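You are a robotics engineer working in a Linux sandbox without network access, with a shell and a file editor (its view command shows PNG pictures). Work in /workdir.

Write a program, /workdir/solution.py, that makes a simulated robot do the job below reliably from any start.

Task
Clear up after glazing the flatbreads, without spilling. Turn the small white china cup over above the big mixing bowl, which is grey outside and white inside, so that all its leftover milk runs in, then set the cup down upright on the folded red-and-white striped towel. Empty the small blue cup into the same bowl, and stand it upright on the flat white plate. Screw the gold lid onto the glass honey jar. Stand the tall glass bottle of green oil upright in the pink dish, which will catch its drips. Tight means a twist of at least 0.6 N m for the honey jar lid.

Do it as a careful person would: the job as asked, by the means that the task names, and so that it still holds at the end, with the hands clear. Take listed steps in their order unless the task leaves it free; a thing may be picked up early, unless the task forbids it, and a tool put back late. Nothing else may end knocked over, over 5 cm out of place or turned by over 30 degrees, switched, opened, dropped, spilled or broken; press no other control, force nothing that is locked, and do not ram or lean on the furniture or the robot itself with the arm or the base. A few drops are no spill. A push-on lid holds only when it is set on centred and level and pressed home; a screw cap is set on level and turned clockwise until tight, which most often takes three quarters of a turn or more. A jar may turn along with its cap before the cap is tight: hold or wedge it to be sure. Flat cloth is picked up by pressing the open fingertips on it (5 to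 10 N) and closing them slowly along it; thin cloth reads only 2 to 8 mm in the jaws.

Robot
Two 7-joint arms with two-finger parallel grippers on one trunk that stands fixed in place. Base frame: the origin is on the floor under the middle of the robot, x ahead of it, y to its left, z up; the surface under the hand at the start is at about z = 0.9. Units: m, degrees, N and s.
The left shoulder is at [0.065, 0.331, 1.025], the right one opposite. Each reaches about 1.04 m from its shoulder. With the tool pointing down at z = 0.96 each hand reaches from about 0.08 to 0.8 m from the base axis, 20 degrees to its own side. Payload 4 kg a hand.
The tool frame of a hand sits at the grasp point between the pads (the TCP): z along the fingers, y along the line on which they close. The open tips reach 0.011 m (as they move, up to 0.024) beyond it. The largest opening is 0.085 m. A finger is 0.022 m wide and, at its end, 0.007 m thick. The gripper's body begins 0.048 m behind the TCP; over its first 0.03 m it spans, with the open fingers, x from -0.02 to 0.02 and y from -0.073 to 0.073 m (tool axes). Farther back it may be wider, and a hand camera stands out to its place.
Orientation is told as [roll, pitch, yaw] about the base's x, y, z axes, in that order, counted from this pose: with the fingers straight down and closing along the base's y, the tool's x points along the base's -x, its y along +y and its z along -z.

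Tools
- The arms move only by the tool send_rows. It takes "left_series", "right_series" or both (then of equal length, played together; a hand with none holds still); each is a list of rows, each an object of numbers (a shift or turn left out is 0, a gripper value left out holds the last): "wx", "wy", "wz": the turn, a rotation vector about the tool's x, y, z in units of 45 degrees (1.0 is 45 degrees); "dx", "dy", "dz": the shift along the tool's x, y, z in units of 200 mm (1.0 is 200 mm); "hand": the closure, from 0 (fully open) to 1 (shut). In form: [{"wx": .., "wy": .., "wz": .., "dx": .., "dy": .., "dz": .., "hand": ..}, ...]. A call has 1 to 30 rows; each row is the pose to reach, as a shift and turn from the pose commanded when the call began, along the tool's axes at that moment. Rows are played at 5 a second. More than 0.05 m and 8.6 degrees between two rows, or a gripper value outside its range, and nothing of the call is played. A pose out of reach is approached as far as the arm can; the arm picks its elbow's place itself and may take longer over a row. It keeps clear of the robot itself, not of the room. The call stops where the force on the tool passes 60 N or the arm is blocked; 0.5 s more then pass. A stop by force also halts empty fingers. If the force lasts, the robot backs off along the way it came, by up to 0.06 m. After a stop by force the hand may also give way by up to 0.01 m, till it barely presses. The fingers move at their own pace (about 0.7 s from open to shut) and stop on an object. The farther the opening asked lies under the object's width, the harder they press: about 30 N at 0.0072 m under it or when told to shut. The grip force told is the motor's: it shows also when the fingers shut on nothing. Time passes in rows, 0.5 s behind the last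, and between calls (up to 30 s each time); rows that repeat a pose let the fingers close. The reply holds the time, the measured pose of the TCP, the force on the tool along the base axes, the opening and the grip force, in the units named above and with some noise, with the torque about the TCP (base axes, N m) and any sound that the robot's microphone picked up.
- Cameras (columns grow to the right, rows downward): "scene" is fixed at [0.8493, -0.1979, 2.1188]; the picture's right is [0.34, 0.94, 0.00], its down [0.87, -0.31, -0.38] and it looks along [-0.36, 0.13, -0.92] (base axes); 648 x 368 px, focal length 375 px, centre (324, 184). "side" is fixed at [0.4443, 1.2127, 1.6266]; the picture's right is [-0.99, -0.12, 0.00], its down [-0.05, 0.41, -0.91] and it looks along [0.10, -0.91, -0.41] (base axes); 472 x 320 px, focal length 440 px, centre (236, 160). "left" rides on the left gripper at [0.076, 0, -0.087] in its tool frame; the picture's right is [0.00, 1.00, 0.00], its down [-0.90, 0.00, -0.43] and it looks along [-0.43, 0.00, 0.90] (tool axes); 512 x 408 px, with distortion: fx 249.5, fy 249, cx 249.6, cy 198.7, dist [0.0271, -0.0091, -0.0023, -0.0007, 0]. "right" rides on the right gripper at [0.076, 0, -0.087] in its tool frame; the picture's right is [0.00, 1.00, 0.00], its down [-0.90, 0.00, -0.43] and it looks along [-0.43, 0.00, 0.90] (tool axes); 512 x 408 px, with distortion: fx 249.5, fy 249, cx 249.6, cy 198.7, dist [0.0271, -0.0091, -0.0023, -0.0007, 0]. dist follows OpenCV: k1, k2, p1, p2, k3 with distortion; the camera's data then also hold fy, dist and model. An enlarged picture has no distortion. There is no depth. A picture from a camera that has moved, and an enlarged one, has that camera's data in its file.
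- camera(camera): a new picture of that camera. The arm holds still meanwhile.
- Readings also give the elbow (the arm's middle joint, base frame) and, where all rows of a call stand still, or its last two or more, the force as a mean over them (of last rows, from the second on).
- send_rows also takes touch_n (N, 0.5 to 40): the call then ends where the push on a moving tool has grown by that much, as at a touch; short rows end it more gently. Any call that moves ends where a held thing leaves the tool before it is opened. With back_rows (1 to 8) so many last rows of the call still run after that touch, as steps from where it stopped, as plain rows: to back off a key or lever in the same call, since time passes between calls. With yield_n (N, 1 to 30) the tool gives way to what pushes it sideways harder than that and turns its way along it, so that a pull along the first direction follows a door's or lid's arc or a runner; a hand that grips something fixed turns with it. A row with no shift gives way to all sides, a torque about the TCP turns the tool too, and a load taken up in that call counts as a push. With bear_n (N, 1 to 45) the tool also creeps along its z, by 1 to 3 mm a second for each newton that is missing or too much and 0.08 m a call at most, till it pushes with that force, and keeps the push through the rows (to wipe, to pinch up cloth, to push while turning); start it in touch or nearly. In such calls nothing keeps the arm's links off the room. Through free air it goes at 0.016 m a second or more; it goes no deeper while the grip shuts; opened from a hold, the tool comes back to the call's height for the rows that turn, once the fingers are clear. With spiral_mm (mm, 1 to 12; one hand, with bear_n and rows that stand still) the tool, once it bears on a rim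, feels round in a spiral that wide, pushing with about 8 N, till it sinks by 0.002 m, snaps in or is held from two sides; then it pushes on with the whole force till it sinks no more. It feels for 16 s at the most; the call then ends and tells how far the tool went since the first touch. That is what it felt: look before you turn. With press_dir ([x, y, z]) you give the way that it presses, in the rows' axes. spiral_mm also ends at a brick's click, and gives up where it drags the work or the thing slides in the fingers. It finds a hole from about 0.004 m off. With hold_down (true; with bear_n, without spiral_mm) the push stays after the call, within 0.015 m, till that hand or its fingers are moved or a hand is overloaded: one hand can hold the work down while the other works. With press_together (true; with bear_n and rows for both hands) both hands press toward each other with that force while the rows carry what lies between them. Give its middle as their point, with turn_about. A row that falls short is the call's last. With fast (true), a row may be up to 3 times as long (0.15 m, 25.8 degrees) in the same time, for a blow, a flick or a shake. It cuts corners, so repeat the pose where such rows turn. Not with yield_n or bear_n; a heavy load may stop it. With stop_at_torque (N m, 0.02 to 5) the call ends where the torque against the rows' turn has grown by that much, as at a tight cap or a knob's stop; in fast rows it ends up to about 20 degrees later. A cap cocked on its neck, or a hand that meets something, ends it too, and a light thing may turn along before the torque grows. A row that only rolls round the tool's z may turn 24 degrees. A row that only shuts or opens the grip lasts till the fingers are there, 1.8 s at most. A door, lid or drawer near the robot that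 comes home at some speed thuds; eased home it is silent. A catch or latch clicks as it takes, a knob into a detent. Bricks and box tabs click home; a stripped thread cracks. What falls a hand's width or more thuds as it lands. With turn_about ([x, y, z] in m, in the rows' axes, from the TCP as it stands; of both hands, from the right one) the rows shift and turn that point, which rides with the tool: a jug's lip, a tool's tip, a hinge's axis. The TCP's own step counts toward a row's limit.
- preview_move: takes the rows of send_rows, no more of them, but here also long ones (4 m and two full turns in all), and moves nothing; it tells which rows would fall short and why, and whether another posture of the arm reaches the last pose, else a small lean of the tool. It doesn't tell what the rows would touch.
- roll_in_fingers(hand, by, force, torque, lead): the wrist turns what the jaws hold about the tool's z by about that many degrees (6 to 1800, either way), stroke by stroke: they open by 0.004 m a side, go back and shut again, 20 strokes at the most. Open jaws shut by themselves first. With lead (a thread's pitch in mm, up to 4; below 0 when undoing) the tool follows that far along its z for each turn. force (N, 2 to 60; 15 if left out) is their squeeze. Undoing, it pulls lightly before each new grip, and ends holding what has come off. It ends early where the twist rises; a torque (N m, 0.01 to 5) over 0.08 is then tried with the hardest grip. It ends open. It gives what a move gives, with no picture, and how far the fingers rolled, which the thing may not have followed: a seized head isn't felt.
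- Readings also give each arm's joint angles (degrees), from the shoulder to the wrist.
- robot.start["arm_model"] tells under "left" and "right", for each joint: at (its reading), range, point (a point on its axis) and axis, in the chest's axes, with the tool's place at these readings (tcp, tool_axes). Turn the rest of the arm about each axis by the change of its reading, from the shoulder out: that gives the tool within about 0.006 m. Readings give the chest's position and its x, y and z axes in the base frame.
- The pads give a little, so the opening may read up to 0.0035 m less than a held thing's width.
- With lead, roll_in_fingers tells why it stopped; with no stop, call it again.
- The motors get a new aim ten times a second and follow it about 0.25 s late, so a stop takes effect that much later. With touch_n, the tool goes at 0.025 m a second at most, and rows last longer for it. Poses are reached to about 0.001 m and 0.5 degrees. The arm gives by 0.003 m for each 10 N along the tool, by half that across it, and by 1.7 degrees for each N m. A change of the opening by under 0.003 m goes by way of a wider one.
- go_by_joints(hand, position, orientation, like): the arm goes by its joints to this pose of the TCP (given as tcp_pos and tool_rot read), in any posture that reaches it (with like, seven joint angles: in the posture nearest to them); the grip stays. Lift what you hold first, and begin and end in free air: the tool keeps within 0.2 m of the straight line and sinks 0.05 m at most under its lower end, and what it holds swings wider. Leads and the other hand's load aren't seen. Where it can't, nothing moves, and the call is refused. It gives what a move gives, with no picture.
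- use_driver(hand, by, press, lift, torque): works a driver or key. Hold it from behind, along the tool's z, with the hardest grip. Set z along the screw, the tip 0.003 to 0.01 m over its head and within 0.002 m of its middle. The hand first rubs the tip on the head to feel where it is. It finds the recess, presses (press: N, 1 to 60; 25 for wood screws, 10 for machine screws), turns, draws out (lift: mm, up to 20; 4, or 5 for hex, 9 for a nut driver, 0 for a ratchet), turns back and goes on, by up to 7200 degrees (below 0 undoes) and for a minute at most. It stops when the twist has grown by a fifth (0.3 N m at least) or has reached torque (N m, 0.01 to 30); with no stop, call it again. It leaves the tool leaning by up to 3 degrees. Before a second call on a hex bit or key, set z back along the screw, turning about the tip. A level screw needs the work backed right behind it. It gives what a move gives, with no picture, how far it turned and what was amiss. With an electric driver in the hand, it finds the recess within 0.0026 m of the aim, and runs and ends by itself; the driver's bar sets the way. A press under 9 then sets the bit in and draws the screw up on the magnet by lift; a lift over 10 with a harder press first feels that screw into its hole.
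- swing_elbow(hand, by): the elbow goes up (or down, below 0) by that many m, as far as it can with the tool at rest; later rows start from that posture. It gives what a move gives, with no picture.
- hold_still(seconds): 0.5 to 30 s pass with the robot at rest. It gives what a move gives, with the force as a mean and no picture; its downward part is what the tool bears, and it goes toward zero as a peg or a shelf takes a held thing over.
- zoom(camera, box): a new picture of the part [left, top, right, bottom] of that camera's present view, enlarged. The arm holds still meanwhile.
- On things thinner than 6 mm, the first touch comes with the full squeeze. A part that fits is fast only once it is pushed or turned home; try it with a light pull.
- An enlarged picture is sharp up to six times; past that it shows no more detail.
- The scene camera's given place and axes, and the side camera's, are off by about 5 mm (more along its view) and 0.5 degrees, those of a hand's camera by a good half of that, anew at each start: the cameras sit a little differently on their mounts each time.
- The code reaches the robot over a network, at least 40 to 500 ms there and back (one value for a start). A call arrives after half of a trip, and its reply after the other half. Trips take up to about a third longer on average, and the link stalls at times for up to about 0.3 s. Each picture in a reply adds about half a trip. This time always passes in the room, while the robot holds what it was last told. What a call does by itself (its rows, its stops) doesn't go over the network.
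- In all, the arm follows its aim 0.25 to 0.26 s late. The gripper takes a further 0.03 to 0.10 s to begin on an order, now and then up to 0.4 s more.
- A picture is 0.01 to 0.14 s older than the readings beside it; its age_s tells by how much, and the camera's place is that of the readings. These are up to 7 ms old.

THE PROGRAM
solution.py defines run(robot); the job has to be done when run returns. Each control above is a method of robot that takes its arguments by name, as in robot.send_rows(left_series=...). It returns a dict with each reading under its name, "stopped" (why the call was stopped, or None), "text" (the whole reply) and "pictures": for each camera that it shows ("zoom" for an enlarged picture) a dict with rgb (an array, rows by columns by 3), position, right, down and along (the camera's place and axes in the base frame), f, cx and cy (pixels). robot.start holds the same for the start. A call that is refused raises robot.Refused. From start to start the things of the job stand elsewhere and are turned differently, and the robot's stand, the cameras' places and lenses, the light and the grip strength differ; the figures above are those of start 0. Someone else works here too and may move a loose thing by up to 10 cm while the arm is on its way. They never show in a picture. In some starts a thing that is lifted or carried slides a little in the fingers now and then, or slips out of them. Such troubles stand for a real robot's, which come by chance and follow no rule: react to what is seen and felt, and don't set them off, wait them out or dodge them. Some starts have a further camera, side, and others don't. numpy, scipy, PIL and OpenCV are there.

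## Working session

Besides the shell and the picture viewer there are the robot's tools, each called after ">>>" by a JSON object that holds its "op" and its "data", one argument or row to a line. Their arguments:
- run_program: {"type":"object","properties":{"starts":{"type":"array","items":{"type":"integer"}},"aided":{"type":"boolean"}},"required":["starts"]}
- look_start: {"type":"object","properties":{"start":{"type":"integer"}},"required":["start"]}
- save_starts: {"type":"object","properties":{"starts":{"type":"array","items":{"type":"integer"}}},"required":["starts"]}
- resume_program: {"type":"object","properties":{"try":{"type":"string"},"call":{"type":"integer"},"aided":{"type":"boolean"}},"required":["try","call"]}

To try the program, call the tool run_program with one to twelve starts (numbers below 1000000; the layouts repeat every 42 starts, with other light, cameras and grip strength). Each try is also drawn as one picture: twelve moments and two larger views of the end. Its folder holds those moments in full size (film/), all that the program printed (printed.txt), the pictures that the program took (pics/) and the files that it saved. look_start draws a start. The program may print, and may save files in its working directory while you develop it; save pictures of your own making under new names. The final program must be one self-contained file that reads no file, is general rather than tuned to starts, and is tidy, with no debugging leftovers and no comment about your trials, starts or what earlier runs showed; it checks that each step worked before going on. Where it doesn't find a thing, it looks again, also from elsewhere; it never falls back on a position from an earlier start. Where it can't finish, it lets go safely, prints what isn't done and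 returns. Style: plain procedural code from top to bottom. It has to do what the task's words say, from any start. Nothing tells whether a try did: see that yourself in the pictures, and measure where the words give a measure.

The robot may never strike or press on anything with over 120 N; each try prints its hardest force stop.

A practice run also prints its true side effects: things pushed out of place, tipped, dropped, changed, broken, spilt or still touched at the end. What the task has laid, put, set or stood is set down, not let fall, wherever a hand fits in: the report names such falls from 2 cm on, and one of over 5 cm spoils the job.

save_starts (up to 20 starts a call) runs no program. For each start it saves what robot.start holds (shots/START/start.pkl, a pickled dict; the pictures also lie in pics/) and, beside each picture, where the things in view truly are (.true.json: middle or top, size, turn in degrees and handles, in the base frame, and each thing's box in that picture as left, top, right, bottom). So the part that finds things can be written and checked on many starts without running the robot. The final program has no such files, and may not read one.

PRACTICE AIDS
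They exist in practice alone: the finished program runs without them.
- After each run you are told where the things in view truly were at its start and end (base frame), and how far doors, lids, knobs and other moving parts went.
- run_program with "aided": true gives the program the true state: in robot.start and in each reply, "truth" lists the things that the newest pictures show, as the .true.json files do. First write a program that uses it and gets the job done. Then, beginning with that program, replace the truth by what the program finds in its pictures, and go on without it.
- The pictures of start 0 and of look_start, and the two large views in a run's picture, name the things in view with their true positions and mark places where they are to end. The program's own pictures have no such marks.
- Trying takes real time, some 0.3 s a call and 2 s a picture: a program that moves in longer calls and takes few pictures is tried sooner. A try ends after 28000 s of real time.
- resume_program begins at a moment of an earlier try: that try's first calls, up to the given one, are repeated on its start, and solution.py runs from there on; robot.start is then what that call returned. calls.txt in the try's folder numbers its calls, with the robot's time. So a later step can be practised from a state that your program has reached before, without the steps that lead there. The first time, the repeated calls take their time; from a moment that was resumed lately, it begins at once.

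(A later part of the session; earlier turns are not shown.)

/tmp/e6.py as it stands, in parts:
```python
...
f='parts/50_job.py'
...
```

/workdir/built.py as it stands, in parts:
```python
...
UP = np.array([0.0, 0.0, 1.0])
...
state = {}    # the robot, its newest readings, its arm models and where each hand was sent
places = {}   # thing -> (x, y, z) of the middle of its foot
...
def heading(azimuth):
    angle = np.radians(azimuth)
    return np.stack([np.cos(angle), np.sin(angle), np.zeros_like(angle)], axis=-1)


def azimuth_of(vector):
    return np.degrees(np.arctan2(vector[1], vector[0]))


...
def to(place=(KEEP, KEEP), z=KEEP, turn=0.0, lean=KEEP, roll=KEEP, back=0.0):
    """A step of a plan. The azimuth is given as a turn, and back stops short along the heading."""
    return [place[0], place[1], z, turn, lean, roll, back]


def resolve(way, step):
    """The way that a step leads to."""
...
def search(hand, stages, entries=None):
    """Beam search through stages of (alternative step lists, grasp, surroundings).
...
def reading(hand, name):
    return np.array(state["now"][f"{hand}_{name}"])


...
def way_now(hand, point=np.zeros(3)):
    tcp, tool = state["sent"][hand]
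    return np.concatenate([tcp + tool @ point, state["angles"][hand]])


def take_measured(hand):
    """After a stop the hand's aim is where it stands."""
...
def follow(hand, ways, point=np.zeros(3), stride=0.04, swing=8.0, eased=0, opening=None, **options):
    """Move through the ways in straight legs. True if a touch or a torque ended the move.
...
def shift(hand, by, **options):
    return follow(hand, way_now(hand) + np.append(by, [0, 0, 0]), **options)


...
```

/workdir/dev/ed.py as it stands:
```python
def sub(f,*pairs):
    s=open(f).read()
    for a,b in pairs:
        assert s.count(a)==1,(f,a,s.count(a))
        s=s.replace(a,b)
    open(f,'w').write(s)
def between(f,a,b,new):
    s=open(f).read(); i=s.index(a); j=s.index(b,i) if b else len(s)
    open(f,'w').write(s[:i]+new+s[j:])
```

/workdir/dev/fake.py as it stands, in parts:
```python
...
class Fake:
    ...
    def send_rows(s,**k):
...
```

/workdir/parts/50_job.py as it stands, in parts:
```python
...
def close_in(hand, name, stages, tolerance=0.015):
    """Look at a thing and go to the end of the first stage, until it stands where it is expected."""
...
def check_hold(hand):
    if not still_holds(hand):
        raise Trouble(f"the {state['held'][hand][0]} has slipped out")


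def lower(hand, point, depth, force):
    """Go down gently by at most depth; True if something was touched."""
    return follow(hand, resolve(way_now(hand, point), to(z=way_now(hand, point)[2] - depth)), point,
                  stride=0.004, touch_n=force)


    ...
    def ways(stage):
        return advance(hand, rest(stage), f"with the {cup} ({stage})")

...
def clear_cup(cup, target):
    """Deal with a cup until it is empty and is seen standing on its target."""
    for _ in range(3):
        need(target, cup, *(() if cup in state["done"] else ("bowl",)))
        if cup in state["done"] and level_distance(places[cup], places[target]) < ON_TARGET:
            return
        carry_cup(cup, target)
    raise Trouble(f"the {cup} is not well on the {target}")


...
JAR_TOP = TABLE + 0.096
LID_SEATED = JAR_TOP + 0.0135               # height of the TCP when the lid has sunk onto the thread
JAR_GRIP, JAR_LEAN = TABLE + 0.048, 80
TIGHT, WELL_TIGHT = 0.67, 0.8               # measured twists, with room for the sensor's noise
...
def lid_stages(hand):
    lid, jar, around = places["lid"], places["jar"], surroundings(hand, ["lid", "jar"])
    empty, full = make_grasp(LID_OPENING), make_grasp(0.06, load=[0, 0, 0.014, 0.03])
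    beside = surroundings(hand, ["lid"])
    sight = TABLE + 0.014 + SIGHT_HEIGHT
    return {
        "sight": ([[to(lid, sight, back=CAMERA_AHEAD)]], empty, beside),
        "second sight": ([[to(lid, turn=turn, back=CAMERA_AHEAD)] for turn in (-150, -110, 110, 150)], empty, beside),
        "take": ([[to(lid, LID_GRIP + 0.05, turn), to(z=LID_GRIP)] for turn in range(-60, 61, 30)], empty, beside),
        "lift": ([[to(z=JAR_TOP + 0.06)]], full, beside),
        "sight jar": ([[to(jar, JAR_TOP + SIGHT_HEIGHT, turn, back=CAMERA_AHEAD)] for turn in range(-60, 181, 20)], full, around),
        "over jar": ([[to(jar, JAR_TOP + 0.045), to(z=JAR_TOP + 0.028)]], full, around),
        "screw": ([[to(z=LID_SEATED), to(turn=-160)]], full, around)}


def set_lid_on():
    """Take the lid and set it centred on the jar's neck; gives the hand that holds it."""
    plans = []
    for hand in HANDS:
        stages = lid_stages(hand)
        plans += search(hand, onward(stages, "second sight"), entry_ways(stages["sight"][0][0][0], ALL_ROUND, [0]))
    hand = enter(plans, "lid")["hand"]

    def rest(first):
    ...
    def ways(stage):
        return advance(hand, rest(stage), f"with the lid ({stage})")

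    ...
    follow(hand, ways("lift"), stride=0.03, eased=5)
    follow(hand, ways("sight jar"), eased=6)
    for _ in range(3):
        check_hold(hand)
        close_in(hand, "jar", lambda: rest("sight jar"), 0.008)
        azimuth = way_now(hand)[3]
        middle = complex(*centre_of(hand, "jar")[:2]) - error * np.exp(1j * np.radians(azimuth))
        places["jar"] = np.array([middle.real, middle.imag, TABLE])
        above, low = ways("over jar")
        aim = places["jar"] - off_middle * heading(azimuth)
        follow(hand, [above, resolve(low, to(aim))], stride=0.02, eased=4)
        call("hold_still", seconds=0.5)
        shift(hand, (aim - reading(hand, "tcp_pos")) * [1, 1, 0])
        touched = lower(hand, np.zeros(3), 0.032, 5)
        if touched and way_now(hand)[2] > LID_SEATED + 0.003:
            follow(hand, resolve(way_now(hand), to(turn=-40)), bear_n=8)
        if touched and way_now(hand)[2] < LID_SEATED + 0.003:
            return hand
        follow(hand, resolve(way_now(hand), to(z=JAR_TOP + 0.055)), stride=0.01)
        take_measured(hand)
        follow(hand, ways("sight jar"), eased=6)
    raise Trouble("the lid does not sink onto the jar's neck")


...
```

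```bash
cd /workdir; for r in runs/023*; do echo $r $(grep "   milk" $r/log.txt | awk '{printf "%s/%s ", $2,$3}') "| twist" $(grep "tighten" $r/log.txt | grep " r 0 \| l 0 " | sed 's/.* T \[\([^]]*\)\].*/\1/' | awk -F, '{printf "%s",$3}') $(grep -c REFUSED $r/log.txt) $(grep -c swing $r/calls.txt); done; python3 dev/t_swing.py runs/023* | head -12 | cut -c1-100; sed -n '/ENTER lid/,/ENTER bottle/p' runs/023_start180/log.txt | grep -v "look\|go_to_p" | sed -n '9,60p' | cut -c1-190
```

```text
runs/023_start150 2.24/0.97 1.98/0.73 2.17/1.22 1.79/0.88 | twist 0.23 0.68 0.74 0.84 0.94 0 0
runs/023_start157 2.29/1.41 1.75/1.14 2.21/1.24 2.08/0.96 | twist 0.46 0.68 0.76 0.74 0.89 0 0
runs/023_start158 2.32/1.33 2.10/1.05 2.36/1.36 1.95/1.08 | twist 0.25 0.67 0.69 0.86 0.9 0 0
runs/023_start160 2.39/1.29 1.89/1.04 2.27/1.25 1.88/0.83 | twist 0.24 0.7 0.76 0.79 0.88 0 0
runs/023_start161 2.18/1.11 1.83/0.77 2.18/1.37 2.04/0.99 | twist 0.15 0.69 0.71 0.68 0.85 0.87 0 0
runs/023_start162 2.24/1.12 1.92/0.79 2.30/1.39 1.85/1.06 | twist 0.39 0.67 0.72 0.85 0.74 1.01 1 0
runs/023_start163 2.40/1.00 1.87/0.75 2.47/1.25 1.83/0.80 | twist 0.35 0.66 0.76 0.81 0.74 0.76 0.76 0.87 1 0
runs/023_start164 2.28/1.07 2.06/0.77 2.28/1.16 1.83/0.91 | twist 0.28 0.66 0.73 0.86 0.86 0 0
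runs/023_start165 2.28/0.94 2.11/0.72 2.28/1.24 1.91/0.88 | twist 0.35 0.7 0.76 0.82 0.92 0 0
runs/023_start167 2.23/1.33 1.90/0.99 2.36/1.32 1.88/0.98 | twist 0.46 0.58 0.63 0.77 0.87 0 0
runs/023_start172 2.42/1.43 1.89/1.01 2.40/1.43 2.01/1.02 | twist 0.32 0.67 0.71 0.61 0.62 0.76 0.84 0 0
runs/023_start180 2.16/1.34 1.75/1.07 2.26/1.38 1.83/0.98 | twist 0.44 0.66 0.75 0.79 0.82 0 0
290
0.02 bottle u0.11 ball0 ends0.026 161 198 l span36 dt2.5
0.025 bottle u0.85 ball4 ends0.032 164 62 l span69 dt4.2
0.034 bottle u0.87 ball3 ends0.039 157 79 l span62 dt3.8
0.036 bowl u0.04 ball0 ends0.044 161 89 r span36 dt3.1
0.037 white cup u0.70 ball0 ends0.047 172 95 r span36 dt2.8
0.041 jar u0.85 ball0 ends0.054 165 97 r span48 dt3.5
0.042 blue cup u0.91 ball0 ends0.051 160 63 l span76 dt4.5
0.043 bottle u0.08 ball0 ends0.052 162 190 l span69 dt5.0
0.043 bottle u0.08 ball0 ends0.051 165 182 l span78 dt5.4
0.044 bottle u0.13 ball0 ends0.060 157 184 l span155 dt8.9
0.048 jar u0.91 ball0 ends0.055 161 97 r span49 dt8.5
116 t234.3 close_jar/set_lid_on r 13 p [0.3919, -0.1254, 1.0234] r [0.1, 0.1, -135.0] F [-0.1, 0.5, -0.3] T [0.02, 0.01, 0.02] w 0.0597 q [-19, 40, -90, 95, 40, 86, -29] 
117 t235.5 close_jar/set_lid_on r 0 p [0.3919, -0.1254, 1.0235] r [0.1, 0.1, -135.0] F [0.0, -0.4, -0.1] T [0.03, 0.01, 0.0] w 0.0597 q [-19, 40, -90, 95, 40, 86, -29] 
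118 t236.5 close_jar/set_lid_on r 1 p [0.3924, -0.1238, 1.0239] r [0.1, 0.1, -135.0] F [0.2, -0.5, -0.1] T [-0.01, -0.02, 0.02] w 0.0597 q [-19, 40, -89, 94, 40, 86, -29] 
119 t238.1 set_lid_on/lower r 9 p [0.3933, -0.1241, 1.0168] r [0.1, 0.1, -135.0] F [0.9, -0.7, 0.3] T [0.05, 0.0, 0.01] w 0.0597 q [-19, 40, -88, 95, 41, 85, -29] {'stopped': "stopped in row
120 t240.1 close_jar/set_lid_on r 6 p [0.3933, -0.123, 1.0117] r [0.3, -0.1, -175.1] F [-1.4, -1.0, 6.8] T [-0.1, 0.05, 0.03] w 0.0597 q [-17, 32, -76, 96, 32, 78, -59] 
121 t243.8 close_jar/screw r 14 p [0.3941, -0.1226, 1.0115] r [-0.3, -0.6, 75.0] F [0.5, -1.4, 12.3] T [-0.02, 0.1, 0.12] w 0.0597 q [0, 18, -42, 97, 12, 69, -149] 
122 t245.8 release/set_fingers r 1 p [0.3938, -0.1226, 1.0121] r [-0.3, -0.6, 74.9] F [0.4, -0.4, 0.8] T [0.0, -0.01, 0.0] w 0.0801 q [0, 18, -42, 97, 12, 70, -149] 
123 t251.2 screw/regrip_lid r 23 p [0.3934, -0.1236, 1.0076] r [-0.3, -0.6, -105.0] F [0.2, -0.3, -0.2] T [0.02, 0.0, 0.0] w 0.0801 q [-18, 41, -88, 96, 41, 85, 1] 
124 t252.1 screw/regrip_lid r 1 p [0.3942, -0.1233, 1.0072] r [-0.2, -0.6, -105.2] F [-0.8, 0.0, 0.2] T [-0.02, 0.0, 0.01] w 0.0801 q [-18, 41, -87, 96, 41, 85, 1] 
125 t253.9 grip/set_fingers r 1 p [0.394, -0.1231, 1.0074] r [-0.1, -0.8, -105.2] F [0.7, 0.4, -0.1] T [-0.01, 0.03, -0.03] w 0.0593 q [-17, 41, -87, 96, 41, 85, 0] 
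126 t258.9 close_jar/screw r 21 p [0.3946, -0.1219, 1.0014] r [-0.2, -0.5, 95.3] F [-0.2, -0.4, 12.7] T [-0.04, 0.16, 0.02] w 0.0593 q [2, 18, -39, 98, 12, 68, -129] 
== ENTER jar left cost 75 [ 3.51e-01  5.30e-02  1.17e+00 -7.60e+01  7.00e+01  0.00e+00] [0. 0. 0.]
129 t269.8 hold_jar/set_fingers l 1 p [0.3514, 0.0525, 1.1703] r [-0.4, 69.8, 103.5] F [-0.9, 0.2, 0.4] T [0.03, -0.01, 0.03] w 0.0852 q [48, -10, 42, 129, -75, 60, 115] 
130 t272.1 close_jar/hold_jar l 8 p [0.3989, -0.0226, 1.0017] r [-0.2, 80.2, 87.9] F [0.7, -0.3, 0.1] T [-0.03, 0.01, -0.04] w 0.0852 q [34, 43, 37, 126, -98, 103, 161] 
131 t277.9 close_jar/hold_jar l 25 p [0.3946, -0.1161, 0.947] r [0.0, 80.1, 88.2] F [-0.1, 0.1, -0.5] T [0.0, 0.02, 0.02] w 0.0852 q [43, 51, 29, 122, -113, 97, 161] 
132 t279.8 grip/set_fingers l 1 p [0.3953, -0.1151, 0.9471] r [0.3, 80.1, 88.4] F [-3.6, 2.4, 0.9] T [0.27, -0.17, 0.05] w 0.0689 q [43, 51, 29, 122, -113, 97, 161] 
133 t281.6 release/set_fingers r 1 p [0.395, -0.1226, 1.0009] r [-0.2, -0.4, 95.2] F [-0.2, 0.3, 0.1] T [-0.03, -0.02, -0.01] w 0.0801 q [2, 18, -39, 98, 12, 68, -128] 
134 t286.9 screw/regrip_lid r 23 p [0.3944, -0.1224, 1.007] r [-0.2, -0.3, -84.8] F [0.8, -0.9, 0.1] T [-0.02, -0.01, 0.02] w 0.0801 q [-18, 40, -86, 96, 40, 83, 22] 
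135 t287.9 screw/regrip_lid r 1 p [0.3952, -0.1222, 1.0089] r [-0.1, -0.4, -85.0] F [0.1, 0.3, 0.3] T [-0.02, 0.01, 0.01] w 0.0801 q [-18, 40, -86, 96, 40, 83, 22] 
136 t289.8 grip/set_fingers r 1 p [0.3951, -0.1221, 1.0087] r [-0.1, -0.4, -85.0] F [-0.8, -1.0, -0.9] T [0.0, -0.01, 0.02] w 0.0595 q [-18, 40, -86, 96, 40, 83, 22] 
137 t296.4 tighten/screw r 29 p [0.3944, -0.1204, 1.0072] r [0.0, -0.3, 163.3] F [-2.9, 0.3, 13.7] T [0.08, -0.05, 0.04] w 0.0595 q [-6, 22, -51, 96, 17, 71, -66] 
138 t301.7 tighten/screw r 23 p [0.3943, -0.1219, 1.0053] r [0.2, -0.1, 94.3] F [-0.6, 0.5, -0.7] T [0.02, 0.01, -0.08] w 0.0593 q [7, 17, -33, 97, 10, 69, -127] {'stopped': 'stopped in row 
139 t302.7 close_jar/tighten r 1 p [0.3944, -0.1217, 1.0053] r [0.2, -0.1, 93.2] F [0.7, 0.7, 1.1] T [-0.03, 0.06, 0.44] w 0.0593 q [7, 17, -32, 97, 10, 69, -128] 
140 t304.0 close_jar/tighten r 0 p [0.3945, -0.1216, 1.0053] r [0.2, -0.1, 93.2] F [0.9, 0.4, -0.4] T [-0.09, 0.07, 0.44] w 0.0593 q [7, 17, -32, 97, 10, 69, -128] 
141 t304.9 close_jar/tighten r 1 p [0.3942, -0.1216, 1.0053] r [0.3, -0.1, 91.8] F [0.7, -0.4, 0.3] T [0.04, -0.04, 0.68] w 0.0593 q [7, 17, -32, 97, 9, 69, -130] 
142 t306.2 close_jar/tighten r 0 p [0.3943, -0.1216, 1.0053] r [0.3, -0.1, 91.7] F [1.1, 0.8, -0.6] T [-0.03, 0.1, 0.66] w 0.0593 q [7, 17, -32, 97, 9, 69, -130] 
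143 t307.1 close_jar/tighten r 1 p [0.3943, -0.1216, 1.0053] r [0.3, -0.1, 90.0] F [0.3, -0.1, 0.0] T [0.01, 0.05, 0.74] w 0.0593 q [7, 17, -32, 97, 9, 69, -131] 
144 t308.4 close_jar/tighten r 0 p [0.3943, -0.1215, 1.0052] r [0.3, -0.1, 89.9] F [-0.4, -1.1, -0.4] T [-0.05, 0.08, 0.75] w 0.0593 q [7, 17, -32, 97, 9, 69, -131] 
145 t309.6 close_jar/tighten r 1 p [0.394, -0.1216, 1.0053] r [0.2, 0.0, 87.9] F [-0.6, -0.5, 0.9] T [-0.07, 0.18, 0.82] w 0.0593 q [8, 17, -31, 97, 9, 69, -133] 
146 t310.8 close_jar/tighten r 0 p [0.3939, -0.1215, 1.0052] r [0.2, 0.0, 87.9] F [0.7, -0.5, 0.5] T [-0.02, 0.25, 0.79] w 0.0593 q [8, 17, -31, 97, 9, 69, -133] 
147 t311.8 close_jar/tighten r 1 p [0.3941, -0.1211, 1.0053] r [0.2, 0.0, 86.1] F [-1.1, -0.4, 0.4] T [0.01, 0.25, 0.8] w 0.0587 q [8, 17, -31, 97, 9, 69, -135] 
148 t313.0 close_jar/tighten r 0 p [0.3942, -0.1212, 1.0052] r [0.2, 0.0, 86.0] F [-0.3, 0.2, 0.1] T [0.03, 0.24, 0.82] w 0.0587 q [8, 17, -31, 97, 9, 69, -135] 
149 t314.2 release/set_fingers l 1 p [0.3949, -0.1163, 0.947] r [-0.8, 80.1, 86.4] F [0.3, -0.6, -0.3] T [-0.04, -0.03, 0.0] w 0.0856 q [43, 51, 30, 121, -112, 97, 161] 
150 t318.3 attempt/close_jar l 17 p [0.3551, 0.0549, 1.1678] r [-0.3, 70.0, 102.7] F [-0.6, 0.1, 0.4] T [0.05, -0.03, 0.0] w 0.0856 q [41, -8, 39, 129, -76, 64, 118] 
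153 t328.3 release/set_fingers r 1 p [0.3942, -0.1213, 1.0051] r [0.0, 0.0, 84.6] F [0.4, 0.3, 0.4] T [0.0, 0.01, 0.0] w 0.0853 q [8, 17, -30, 97, 9, 69, -136] 
154 t330.2 attempt/close_jar r 5 p [0.3936, -0.122, 1.0856] r [0.0, 0.0, 84.6] F [0.4, -0.9, 0.5] T [0.02, 0.02, 0.01] w 0.0853 q [9, 13, -30, 86, 7, 83, -134] 
== ENTER bottle left cost 56 [ 0.345  0.369  1.308 10.    70.     0.   ] [0. 0. 0.]
```

```bash
cd /workdir; cat > /tmp/lidz.py <<'EOF'
import re,glob,json,numpy as np
for run in sorted(glob.glob('runs/02[23]*')+glob.glob('runs/01[45]*')):
    L=open(run+'/log.txt').read().split('\n'); out=[]
    for i,l in enumerate(L):
        if 'look fine' in l: out.append(l.split()[2]+re.sub(r'\s+',' ',re.search(r'err (\[.*?\])',l)[1]))
        if 'set_lid_on/lower' in l:
            z=lambda l: eval(re.search(r' p (\[.*?\])',l)[1])[2]
            out.append('z%.1f'%(z(l)*1000-1000)+(' wig%.1f'%(z(L[i+1])*1000-1000) if 'set_lid_on r' in L[i+1] or 'set_lid_on l' in L[i+1] else ''))
        if 'close_jar/screw' in l: out.append('s%.1f'%(z(l)*1000-1000))
    print(run[5:],*out)
EOF
python3 /tmp/lidz.py
```

```text
014_start101 lid[-2.3 1.7] lid[ 0.5 -0.9] jar[-2.6 1.2] z16.8 wig9.2 s7.0 s8.4
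014_start106 lid[1.5 5.2] lid[-6.1 0.9] jar[-6. 0.7] z17.4 wig9.8 s7.8 s7.2
014_start111 lid[-1.6 -5.8] lid[1. 0.6] jar[ 0.9 -1.3] z16.5 wig8.7 s7.2 s6.8 s8.2
014_start114 lid[-0.3 -1.7] lid[ 0.1 -1.4] lid[-0.2 0.1] jar[ 0.6 -1.2] z2.7 s7.3 s6.5 s8.5
014_start117 lid[-2.5 -0.3] lid[0.1 2.5] jar[1.5 1.1] z17.8 wig9.9 s8.2 s7.4
014_start124 lid[ 4.8 -5.7] lid[3.9 4.9] jar[ 6.8 -0.8] z9.6 s8.0 s7.5 s8.0
014_start84 lid[ 2. -0.4] lid[-1.1 -3.8] jar[-3.5 -2.6] z10.3 s8.4 s8.1
014_start87 lid[-1.5 2.1] lid[-2.6 -1.9] jar[-3. 0.9] z9.2 s7.1 s6.2
014_start89 lid[ 0.2 -0.6] lid[ 1.1 -1.2] jar[ 0.2 -0.9] z17.0 wig9.5 s8.3 s7.6
014_start92 lid[1.5 3.2] lid[-4.6 -0.9] jar[-2.2 2.7] z16.6 wig8.8 s6.7 s6.2 s8.9
014_start94 lid[-0.4 -2.4] lid[ 2.9 -0.7] jar[ 1.8 -2.4] z9.6 s7.4 s6.7 s8.4
014_start96 lid[-3.5 -0.6] lid[ 0.2 -1.8] jar[-0.7 -2.2] z17.5 wig9.9 s8.8 s7.2Traceback (most recent call last):
  File "/tmp/lidz.py", line 3, in <module>
    L=open(run+'/log.txt').read().split('\n'); out=[]
      ~~~~^^^^^^^^^^^^^^^^
FileNotFoundError: [Errno 2] No such file or directory: 'runs/015_start114/log.txt'
```

```bash
cd /workdir; sed -i "s/+glob.glob('runs\/01\[45\]\*')//" /tmp/lidz.py; python3 /tmp/lidz.py; sed -n '/ENTER lid/,/close_jar\/screw/p' runs/023_start180/log.txt | cut -c1-150
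```

```text
022_start141 lid[ 1.1 -1.6] lid[0.4 2.8] jar[-0.3 3.5] z16.2 wig8.8 s6.9 s6.2
022_start145 lid[-2.4 -4. ] lid[3.8 0.2] jar[-1.4 -4.2] z10.1 s8.0 s7.6 s8.0
022_start146 lid[ 2.5 -3.7] lid[3.5 3.1] jar[ 4.7 -0.2] z3.5 s7.1 s6.6
022_start147 lid[ 3.2 -1.2] lid[ 2.7 -0.6] jar[1.2 1.1] z16.8 wig16.3 jar[1.3 1.6] z16.8 wig12.8 jar[0. 0.9] z16.7 wig11.7 s8.4 s7.1
022_start152 lid[ 3.3 -1.5] lid[1.4 2.7] jar[0.7 2.9] z9.4 s7.4 s6.7
022_start154 lid[ 2.5 -0.5] lid[-0.9 4.2] jar[0.9 3.4] z10.0 s8.3 s7.5
022_start155 lid[ 2.4 -5. ] lid[-1. 4.7] jar[1.6 4. ] z8.9 s7.1 s7.7
022_start157 lid[-5.1 -1.2] lid[ 1. -4.6] jar[-1.2 -5. ] z9.4 s7.5 s8.1
022_start160 lid[ 0.4 -0.2] lid[ 1.9 -0.6] jar[ 0.8 -2. ] z4.8 s7.0 s7.9 s8.3 s8.2 s8.3
022_start5023 lid[-2.8 2.1] lid[-1.6 -2.5] jar[-3.6 0.8] z9.3 s7.3 s6.7 s8.8
022_start5040 lid[ 0.8 -1.1] lid[-0.1 -1.2] jar[-0.4 -0.2] z9.9 s8.1 s7.7 s7.6
022_start5063 lid[-0.5 -1.3] lid[2.3 1.6] jar[ 0. -1.3] z9.8 s8.2 s7.3 s8.0
023_start150 lid[ 0. -1.4] lid[0.8 1.3] jar[ 0.2 -1.5] z16.7 wig9.1 s6.9 s8.0
023_start157 lid[-4. -3.3] lid[ 2.6 -3.3] jar[-1. -5.1] z9.6 s7.9 s7.7
023_start158 lid[-4.3 -5.1] lid[ 6.4 -3.6] jar[ 1.4 -7.4] z16.7 wig9.0 s7.1 s6.5 s8.2
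023_start160 lid[ 0.9 -0.2] lid[ 1.7 -0.9] jar[ 1.2 -1.8] z9.4 s7.3 s8.2
023_start161 lid[0.8 0.3] lid[-0.2 2.4] jar[0.7 1.5] z11.0 s9.3 s8.6 s8.4
023_start162 lid[ 1.7 -2.2] lid[-2. 0.9] jar[0.3 3.4] z16.8 wig9.3 s7.7 s7.5
023_start163 lid[-0.2 -1.1] lid[ 1.7 -0.2] jar[ 0.5 -1.3] z9.6 s8.1 s7.9 s8.0
023_start164 lid[-1.5 0.1] lid[-0.1 -0.2] jar[-1.8 -0.3] z9.3 s7.2 s6.8 s8.2
023_start165 lid[ 4.1 -2.6] lid[1.4 3.6] jar[ 4.6 -1.1] z17.3 wig9.9 s7.9 s7.7
023_start167 lid[-0.2 3.1] lid[-3. -2.9] jar[-3.4 0. ] z9.4 s7.5 s7.0 s8.0
023_start172 lid[-0.4 -0.7] lid[ 0.7 -0. ] jar[ 1.1 -0.6] z9.8 s8.0 s7.5 s8.6
023_start180 lid[0.5 0.5] lid[-2.2 -5.8] jar[-1.6 -0.1] z16.8 wig11.7 s11.5 s1.4
== ENTER lid right cost 105 [ 2.37e-01 -6.80e-02  9.97e-01 -7.50e+01  0.00e+00  0.00e+00] [0. 0. 0.]
   look spot lid right 101 err [-2.   4.1] score 0.64 off 8
   look fine lid rightZ 103 err [0.5 0.5] score 0.79 off 5
104 t215.6 close_jar/set_lid_on r 14 p [0.1943, -0.1894, 0.9976] r [-0.1, 0.2, -145.0] F [-0.3, 0.6, 1.1] T [-0.01, 0.0, 0.02] w 0.08 q [-47, 30, -124
   look fine lid rightZ 106 err [-2.2 -5.8] score 0.80 off 5
107 t218.3 close_jar/set_lid_on r 4 p [0.2584, -0.154, 0.9689] r [-0.2, 0.0, -114.8] F [0.3, 0.6, -0.8] T [-0.01, 0.02, -0.01] w 0.08 q [-27, 38, -104
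108 t221.3 close_jar/set_lid_on r 11 p [0.2591, -0.1536, 0.9204] r [-0.1, 0.1, -115.0] F [-0.8, -0.2, 0.4] T [0.0, 0.01, 0.0] w 0.08 q [-22, 39, -96, 
109 t222.6 close_jar/set_lid_on r 0 p [0.2591, -0.1535, 0.9207] r [0.0, 0.1, -115.0] F [0.1, 0.1, 0.0] T [0.0, 0.03, 0.0] w 0.08 q [-22, 39, -96, 126,
110 t224.4 grip/set_fingers r 1 p [0.2591, -0.1535, 0.9209] r [-0.1, 0.1, -115.0] F [-0.1, 0.1, -0.4] T [0.03, 0.01, 0.0] w 0.0597 q [-22, 39, -96, 12
111 t227.2 close_jar/set_lid_on r 10 p [0.2591, -0.1538, 1.0551] r [0.0, 0.1, -115.0] F [0.3, 0.2, 0.1] T [0.01, 0.01, -0.03] w 0.0597 q [-32, 35, -11
112 t229.2 close_jar/set_lid_on r 6 p [0.3336, -0.1731, 1.0794] r [0.1, -0.2, -135.0] F [-0.5, 0.4, -0.5] T [0.02, -0.03, -0.02] w 0.0597 q [-35, 34, 
   look spot jar right 113 err [-3.5  1.1] score 0.67 off 8
   look fine jar rightZ 115 err [-1.6 -0.1] score 0.71 off 4
116 t234.3 close_jar/set_lid_on r 13 p [0.3919, -0.1254, 1.0234] r [0.1, 0.1, -135.0] F [-0.1, 0.5, -0.3] T [0.02, 0.01, 0.02] w 0.0597 q [-19, 40, -9
117 t235.5 close_jar/set_lid_on r 0 p [0.3919, -0.1254, 1.0235] r [0.1, 0.1, -135.0] F [0.0, -0.4, -0.1] T [0.03, 0.01, 0.0] w 0.0597 q [-19, 40, -90,
118 t236.5 close_jar/set_lid_on r 1 p [0.3924, -0.1238, 1.0239] r [0.1, 0.1, -135.0] F [0.2, -0.5, -0.1] T [-0.01, -0.02, 0.02] w 0.0597 q [-19, 40, -
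119 t238.1 set_lid_on/lower r 9 p [0.3933, -0.1241, 1.0168] r [0.1, 0.1, -135.0] F [0.9, -0.7, 0.3] T [0.05, 0.0, 0.01] w 0.0597 q [-19, 40, -88, 95, 
120 t240.1 close_jar/set_lid_on r 6 p [0.3933, -0.123, 1.0117] r [0.3, -0.1, -175.1] F [-1.4, -1.0, 6.8] T [-0.1, 0.05, 0.03] w 0.0597 q [-17, 32, -76
121 t243.8 close_jar/screw r 14 p [0.3941, -0.1226, 1.0115] r [-0.3, -0.6, 75.0] F [0.5, -1.4, 12.3] T [-0.02, 0.1, 0.12] w 0.0597 q [0, 18, -42, 97, 
```

```bash
cd /workdir; grep "MOVED lid\|MOVED jar" runs/023_start180/log.txt; grep -o '"lid": \[[^]]*\]' runs/023_start180/looks.jsonl | uniq; for r in runs/023*; do echo $r $(grep -o '"lid": \[[^]]*\]' $r/looks.jsonl | uniq | tail -1); done; python3 -c "
import cv2
i=cv2.imread('runs/023_start180/film.png'); print(i.shape); cv2.imwrite('v/f.png',cv2.resize(i,None,fx=1400/i.shape[1],fy=1400/i.shape[1],interpolation=cv2.INTER_AREA))"; ls runs/023_start180/film
```

```text
"lid": [0.258, -0.15, 0.9, 0]
"lid": [0.335, -0.171, 1.058, 0]
runs/023_start150 "lid": [0.427, -0.464, 0.986, 0]
runs/023_start157 "lid": [0.538, -0.339, 1.058, 0]
runs/023_start158 "lid": [0.578, -0.435, 1.058, 0]
runs/023_start160 "lid": [0.439, -0.388, 1.058, 0]
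runs/023_start161 "lid": [0.411, -0.431, 0.986, 0]
runs/023_start162 "lid": [0.368, -0.268, 1.057, 1]
runs/023_start163 "lid": [0.302, -0.499, 0.986, 0]
runs/023_start164 "lid": [0.475, -0.457, 0.986, 0]
runs/023_start165 "lid": [0.337, -0.396, 0.986, 0]
runs/023_start167 "lid": [0.328, -0.405, 0.986, 0]
runs/023_start172 "lid": [0.341, -0.327, 1.057, 0]
runs/023_start180 "lid": [0.335, -0.171, 1.058, 0]
(1000, 1280, 3)
00_0s.png
01_20s.png
02_26s.png
03_30s.png
04_63s.png
05_94s.png
06_135s.png
07_171s.png
08_216s.png
09_269s.png
10_345s.png
11_401s.png
```

View /workdir/v/f.png

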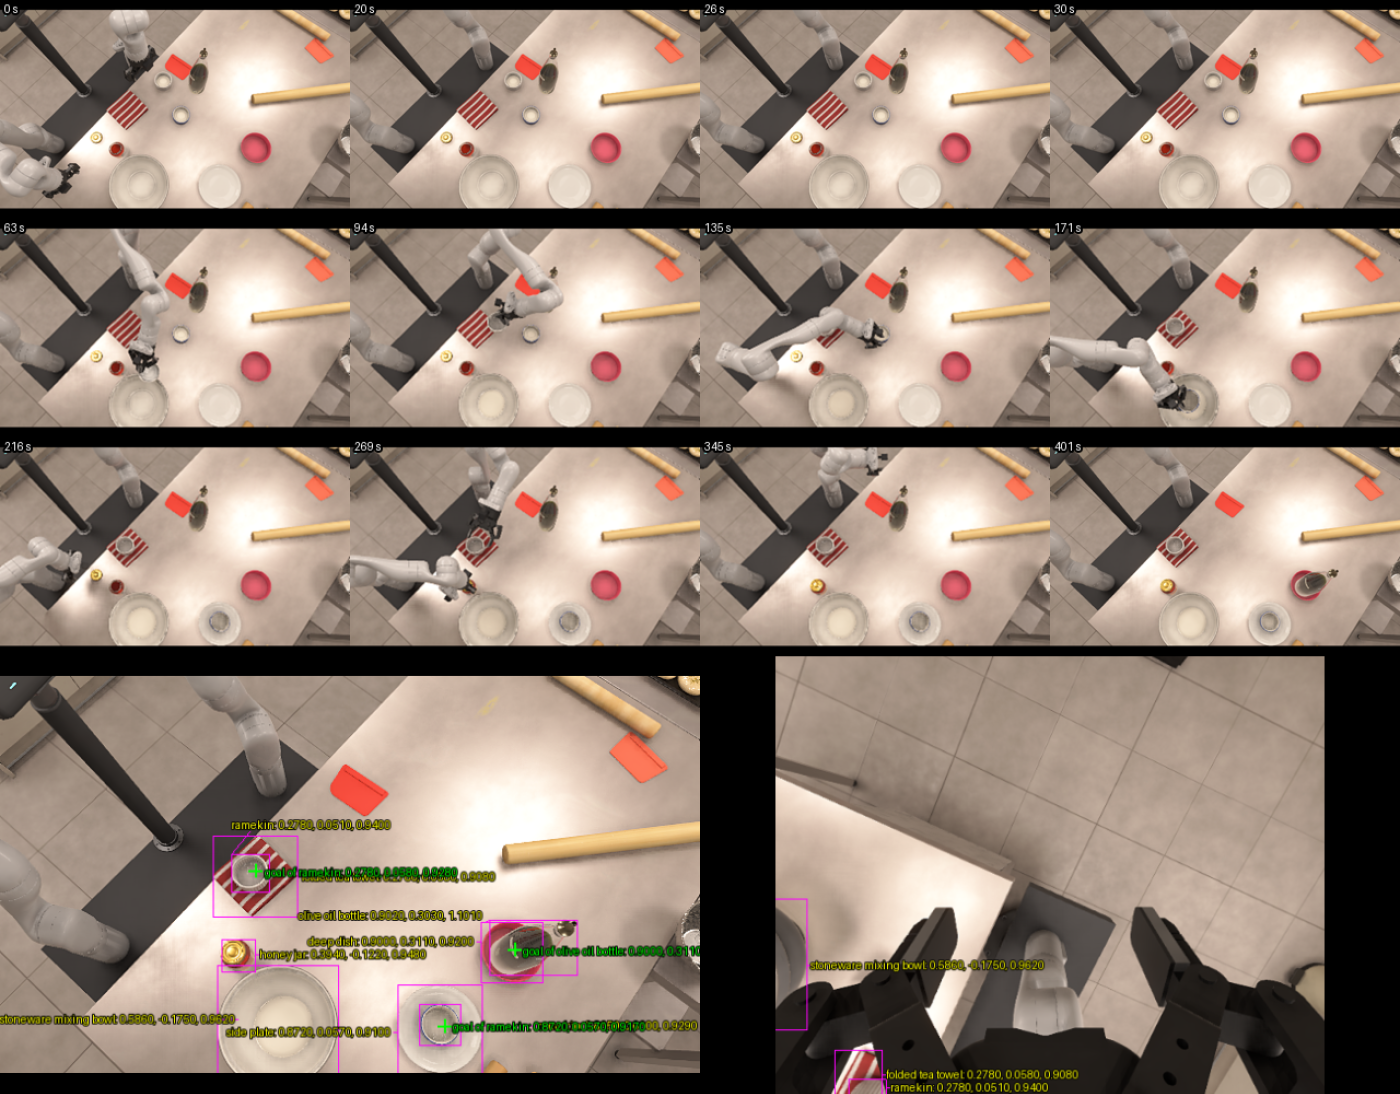

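```bash
cd /workdir; grep -A1 "set_lid_on/lower" runs/022_start147/log.txt | cut -c1-130; cat > solution.py <<'EOF'
def run(robot):
    print(robot.start['right_tcp_pos'])
    def show(r): print(r['time'], r['right_tcp_pos'], r['right_tool_rot'], r['right_contact_force'], r['right_gripper_width'], {k:v for k,v in r.items() if k not in robot.start and 'left' not in k and 'mean' not in k}, r['stopped'])
    show(robot.send_rows(right_series=[{}], bear_n=10, spiral_mm=5))
    show(robot.send_rows(right_series=[{'wz':k*8/45} for k in range(1,6)], bear_n=8))
    show(robot.send_rows(right_series=[{'wz':k*8/45} for k in range(1,11)], bear_n=12))
EOF
```

```text
119 t207.8 set_lid_on/lower r 9 p [0.3199, -0.42, 1.0168] r [0.2, 0.1, 70.1] F [-0.3, 0.1, 1.2] T [-0.04, 0.01, 0.02] w 0.059 q [-
120 t209.7 close_jar/set_lid_on r 6 p [0.3199, -0.4203, 1.0163] r [0.0, 0.0, 30.1] F [-0.4, -0.6, 8.3] T [-0.06, 0.14, 0.06] w 0.0
--
129 t222.4 set_lid_on/lower r 9 p [0.32, -0.4198, 1.0168] r [0.0, -0.1, 89.9] F [-0.4, -0.1, 2.0] T [-0.04, 0.01, -0.01] w 0.059 q
130 t224.2 close_jar/set_lid_on r 6 p [0.3204, -0.4203, 1.0128] r [-0.2, -0.2, 49.9] F [0.3, -0.3, -0.3] T [-0.02, 0.0, -0.01] w 0
--
139 t237.1 set_lid_on/lower r 9 p [0.3206, -0.417, 1.0167] r [-0.2, 0.1, 109.7] F [0.2, 0.2, 1.1] T [0.01, 0.01, 0.01] w 0.059 q [
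140 t238.9 close_jar/set_lid_on r 6 p [0.3207, -0.4176, 1.0117] r [0.0, 0.1, 70.1] F [0.0, -0.1, 0.7] T [0.01, 0.02, -0.02] w 0.05
```

>>> {"op": "resume_program", "data": {
  "try": "022_start147",
  "call": 119
}}

```text
start 147: the program ran to its end; ended at 216 s after 3 calls; force stops 0; side effects: honey jar/cap is still touched; picture: runs/024_start147/film.png
truly, at the start (base frame, m): ramekin middle [0.309, 0.145, 0.923], turned -9.0 degrees; stoneware mixing bowl middle [0.599, -0.238, 0.962], turned 2.0 degrees; folded tea towel middle [0.32, -0.093, 0.908], turned 131.0 degrees; ramekin middle [0.455, 0.238, 0.923], turned 58.0 degrees; side plate middle [0.861, -0.019, 0.91], turned 92.0 degrees; honey jar middle [0.319, -0.421, 0.948], turned -100.0 degrees; olive oil bottle middle [0.619, 0.357, 1.096], turned 122.0 degrees; deep dish middle [0.793, 0.25, 0.92], turned 159.0 degrees; honey jar lid middle [0.235, -0.25, 0.907], turned 180.0 degrees; red dough scraper middle [0.302, 0.316, 0.903], turned -177.0 degrees
truly, at the end (base frame, m): ramekin middle [0.32, -0.111, 0.94], turned -36.0 degrees; stoneware mixing bowl middle [0.599, -0.238, 0.962], turned 2.0 degrees; folded tea towel middle [0.32, -0.093, 0.908], turned 131.0 degrees; ramekin middle [0.859, -0.022, 0.929], turned 96.0 degrees; side plate middle [0.861, -0.019, 0.91], turned 92.0 degrees; honey jar middle [0.322, -0.423, 0.948], turned -116.0 degrees; olive oil bottle middle [0.619, 0.357, 1.096], turned 122.0 degrees; deep dish middle [0.793, 0.25, 0.92], turned 159.0 degrees; honey jar lid middle [0.322, -0.423, 0.994], turned 22.0 degrees
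truly, parts that move: fifth steel cupboard door turns from 0 (shut) to 100 (open) degrees: 0 at the start, 0 to 0 on the way, 0 at the end
[0.3198, -0.4195, 1.0175]
212.0 [0.3178, -0.4219, 1.0098] [0.1, -0.1, 70.2] [0.6, -0.8, 0.4] 0.059 {'the right tool went since the first touch': [-0.0022, -0.0017, -0.0074], 'stopped in row 1 (right hand)': 'it sank and bears again, or is held from two sides; the commanded pose is now the measured one'} stopped in row 1 (right hand): it sank and bears again, or is held from two sides; the commanded pose is now the measured one
213.7 [0.3192, -0.4208, 1.0096] [0.1, -0.1, 30.3] [-0.1, 1.8, 7.7] 0.059 {} None
216.3 [0.3204, -0.4215, 1.0085] [0.0, 0.0, -49.5] [0.9, -0.1, 9.6] 0.059 {} None
```

>>> {"op": "resume_program", "data": {
  "try": "023_start180",
  "call": 119
}}

```text
start 180: the program ran to its end; ended at 260 s after 3 calls; force stops 0; side effects: honey jar/cap is still touched; picture: runs/025_start180/film.png
truly, at the start (base frame, m): ramekin middle [0.323, 0.292, 0.923], turned -72.0 degrees; stoneware mixing bowl middle [0.586, -0.175, 0.962], turned 93.0 degrees; folded tea towel middle [0.277, 0.059, 0.908], turned 175.0 degrees; ramekin middle [0.515, 0.206, 0.923], turned -141.0 degrees; side plate middle [0.872, 0.057, 0.91], turned -104.0 degrees; honey jar middle [0.391, -0.127, 0.948], turned 169.0 degrees; olive oil bottle middle [0.471, 0.388, 1.096], turned -5.0 degrees; deep dish middle [0.9, 0.311, 0.92], turned 180.0 degrees; honey jar lid middle [0.258, -0.15, 0.907], turned -180.0 degrees
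truly, at the end (base frame, m): ramekin middle [0.278, 0.051, 0.94], turned -123.0 degrees; stoneware mixing bowl middle [0.586, -0.175, 0.962], turned 93.0 degrees; folded tea towel middle [0.278, 0.058, 0.908], turned 174.0 degrees; ramekin middle [0.864, 0.06, 0.929], turned -156.0 degrees; side plate middle [0.872, 0.057, 0.91], turned -104.0 degrees; honey jar middle [0.391, -0.125, 0.948], turned 55.0 degrees; olive oil bottle middle [0.471, 0.388, 1.096], turned -5.0 degrees; deep dish middle [0.9, 0.311, 0.92], turned 180.0 degrees; honey jar lid middle [0.393, -0.131, 0.998], turned 39.0 degrees
[0.3936, -0.1239, 1.0173]
255.5 [0.3929, -0.1283, 1.0125] [0.5, 0.2, -134.9] [2.5, 0.9, 8.7] 0.0593 {'the right tool went since the first touch': [-0.001, -0.005, -0.0026]} None
257.4 [0.3924, -0.1291, 1.0125] [0.3, 0.0, -174.9] [-0.6, 0.2, 7.0] 0.0593 {} None
260.3 [0.3926, -0.1289, 1.0125] [-0.1, 0.4, 105.4] [-0.4, -1.2, 11.1] 0.0593 {} None
```

```bash
cd /workdir; cat > solution.py <<'EOF'
import numpy as np
def run(robot):
    print(robot.start['right_tcp_pos'])
    def show(r): print(r['time'], r['right_tcp_pos'], r['right_tool_rot'], r['right_contact_force'], r['right_ft_torque'], r['right_gripper_width'], {k:v for k,v in r.items() if k not in robot.start and 'left' not in k and 'mean' not in k}, r['stopped'])
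    show(robot.send_rows(right_series=[{}]*4, bear_n=8))
    for R in (0.004,):
        u=np.linspace(0,1,29)[1:]; r=R*np.minimum(1,5*np.minimum(u,1-u)); a=u*2*np.pi*1.5
        show(robot.send_rows(right_series=[{'dx':float(x/0.2),'dy':float(y/0.2)} for x,y in zip(r*np.cos(a),r*np.sin(a))]+[{}]*2, bear_n=8))
    show(robot.send_rows(right_series=[{'wz':k*8/45} for k in range(1,11)], bear_n=12))
EOF
```

```text
(no output)
```

>>> {"op": "resume_program", "data": {
  "try": "022_start147",
  "call": 119
}}

```text
start 147: the program ran to its end; ended at 218 s after 3 calls; force stops 0; side effects: honey jar/cap is still touched; picture: runs/026_start147/film.png
truly, at the start (base frame, m): ramekin middle [0.309, 0.145, 0.923], turned -9.0 degrees; stoneware mixing bowl middle [0.599, -0.238, 0.962], turned 2.0 degrees; folded tea towel middle [0.32, -0.093, 0.908], turned 131.0 degrees; ramekin middle [0.455, 0.238, 0.923], turned 58.0 degrees; side plate middle [0.861, -0.019, 0.91], turned 92.0 degrees; honey jar middle [0.319, -0.421, 0.948], turned -100.0 degrees; olive oil bottle middle [0.619, 0.357, 1.096], turned 122.0 degrees; deep dish middle [0.793, 0.25, 0.92], turned 159.0 degrees; honey jar lid middle [0.235, -0.25, 0.907], turned 180.0 degrees; red dough scraper middle [0.302, 0.316, 0.903], turned -177.0 degrees
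truly, at the end (base frame, m): ramekin middle [0.32, -0.111, 0.94], turned -36.0 degrees; stoneware mixing bowl middle [0.599, -0.238, 0.962], turned 2.0 degrees; folded tea towel middle [0.32, -0.093, 0.908], turned 131.0 degrees; ramekin middle [0.859, -0.022, 0.929], turned 96.0 degrees; side plate middle [0.861, -0.019, 0.91], turned 92.0 degrees; honey jar middle [0.323, -0.42, 0.948], turned -108.0 degrees; olive oil bottle middle [0.619, 0.357, 1.096], turned 122.0 degrees; deep dish middle [0.793, 0.25, 0.92], turned 159.0 degrees; honey jar lid middle [0.323, -0.42, 0.995], turned 62.0 degrees
[0.3198, -0.4195, 1.0175]
208.8 [0.3199, -0.4199, 1.0172] [-0.1, 0.2, 70.2] [-1.3, -0.6, 8.7] [-0.02, 0.18, 0.02] 0.059 {} None
215.4 [0.3196, -0.4198, 1.0097] [0.2, -0.4, 70.1] [-2.8, 0.2, 7.6] [0.19, 0.01, 0.04] 0.059 {} None
218.1 [0.321, -0.4193, 1.0088] [0.2, -0.3, -9.7] [0.1, 0.9, 10.9] [0.01, 0.0, 0.05] 0.059 {} None
```

>>> {"op": "resume_program", "data": {
  "try": "023_start180",
  "call": 119
}}

```text
start 180: the program ran to its end; ended at 249 s after 3 calls; force stops 0; side effects: honey jar/cap is still touched; picture: runs/027_start180/film.png
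truly, at the start (base frame, m): ramekin middle [0.323, 0.292, 0.923], turned -72.0 degrees; stoneware mixing bowl middle [0.586, -0.175, 0.962], turned 93.0 degrees; folded tea towel middle [0.277, 0.059, 0.908], turned 175.0 degrees; ramekin middle [0.515, 0.206, 0.923], turned -141.0 degrees; side plate middle [0.872, 0.057, 0.91], turned -104.0 degrees; honey jar middle [0.391, -0.127, 0.948], turned 169.0 degrees; olive oil bottle middle [0.471, 0.388, 1.096], turned -5.0 degrees; deep dish middle [0.9, 0.311, 0.92], turned 180.0 degrees; honey jar lid middle [0.258, -0.15, 0.907], turned -180.0 degrees
truly, at the end (base frame, m): ramekin middle [0.278, 0.051, 0.94], turned -123.0 degrees; stoneware mixing bowl middle [0.586, -0.175, 0.962], turned 93.0 degrees; folded tea towel middle [0.278, 0.058, 0.908], turned 174.0 degrees; ramekin middle [0.864, 0.06, 0.929], turned -156.0 degrees; side plate middle [0.872, 0.057, 0.91], turned -104.0 degrees; honey jar middle [0.391, -0.12, 0.948], turned 94.0 degrees; olive oil bottle middle [0.471, 0.388, 1.096], turned -5.0 degrees; deep dish middle [0.9, 0.311, 0.92], turned 180.0 degrees; honey jar lid middle [0.397, -0.123, 0.998], turned 79.0 degrees
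[0.3936, -0.1239, 1.0173]
239.7 [0.3941, -0.1231, 1.0144] [0.1, -0.2, -135.1] [0.1, -0.7, 6.6] [-0.16, 0.0, -0.01] 0.0593 {} None
246.4 [0.3949, -0.1234, 1.0126] [0.2, 0.1, -135.2] [2.4, -1.1, 6.8] [-0.04, -0.08, 0.0] 0.0593 {} None
249.3 [0.3948, -0.122, 1.0124] [-0.3, 0.2, 145.1] [0.1, 0.6, 10.7] [-0.07, 0.14, 0.07] 0.0593 {} None
```

```bash
cd /workdir; cat > /tmp/e8.py <<'EOF'
import sys; sys.path.insert(0,'dev')
from ed import *
f='parts/50_job.py'
sub(f,('''def set_lid_on():''','''def seat_lid(hand, aim):
    """Lower the lid onto the neck, and shift it toward the side on which it rests. True once it has sunk."""
    above = resolve(way_now(hand), to(z=JAR_TOP + 0.03))
    for _ in range(4):
        follow(hand, resolve(above, to(aim)), stride=0.02, eased=4)
        unloaded = call("hold_still", seconds=0.5)[f"{hand}_ft_torque"]
        shift(hand, (aim - reading(hand, "tcp_pos")) * [1, 1, 0])
        if not lower(hand, np.zeros(3), 0.034, 5):
            return False
        if way_now(hand)[2] > LID_SUNK:
            follow(hand, [resolve(way_now(hand), to(turn=-32))] * 6, bear_n=7)
        if way_now(hand)[2] < LID_SUNK:
            return True
        aim = aim + 0.002 * heading(azimuth_of(np.cross(UP, reading(hand, "ft_torque") - unloaded)))
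        follow(hand, resolve(way_now(hand), to(z=above[2])), stride=0.01)
    return False


def set_lid_on():'''),
('''    for _ in range(3):
        check_hold(hand)
        close_in(hand, "jar"''','''    for _ in range(2):
        check_hold(hand)
        close_in(hand, "jar"'''),
('''JAR_GRIP, JAR_LEAN''','''LID_SUNK = LID_SEATED + 0.0018              # any higher, and the lid is cocked on the rim
JAR_GRIP, JAR_LEAN'''),
('''[[to(jar, JAR_TOP + 0.045), to(z=JAR_TOP + 0.028)]], full, around)''','''[[to(jar, JAR_TOP + 0.045)]], full, around)'''))
between(f,'''        above, low = ways("over jar")''','''        follow(hand, resolve(way_now(hand), to(z=JAR_TOP + 0.055))''','''        follow(hand, ways("over jar"), stride=0.02, eased=4)
        if seat_lid(hand, places["jar"] - off_middle * heading(azimuth)):
            return hand
''')
EOF
python3 /tmp/e8.py; ./build.sh; (cat built.py; cat <<'EOF'

_c=call
def call(control,**a):
    r=_c(control,**a); print(control,list(a)[1:],r['right_tcp_pos'],r['right_tool_rot'],r['right_contact_force'],r['right_ft_torque']); return r
def run(robot):
    state.update(robot=robot,now=robot.start,sent={},angles={'right':np.array([robot.start['right_tool_rot'][2]+180,0.,0.])},held={})
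    take_measured('right')
    print(seat_lid('right',reading('right','tcp_pos')+OFF))
    follow('right', resolve(way_now('right'), to(turn=-80)), bear_n=12)
OFF=np.array([0,0,0])
EOF
) > solution.py; grep -B3 "set_lid_on/lower" runs/022_start147/log.txt | head -4 | cut -c1-100
```

```text
116 t204.5 close_jar/set_lid_on r 13 p [0.3198, -0.4199, 1.0246] r [0.2, 0.0, 70.1] F [-0.3, 0.8, -0
117 t205.6 close_jar/set_lid_on r 0 p [0.3199, -0.4199, 1.0246] r [0.2, 0.0, 70.1] F [-0.4, 0.1, 0.1
118 t206.4 close_jar/set_lid_on r 1 p [0.3199, -0.4199, 1.0246] r [0.2, 0.0, 70.1] F [0.8, 0.2, -0.6
119 t207.8 set_lid_on/lower r 9 p [0.3199, -0.42, 1.0168] r [0.2, 0.1, 70.1] F [-0.3, 0.1, 1.2] T [-
```

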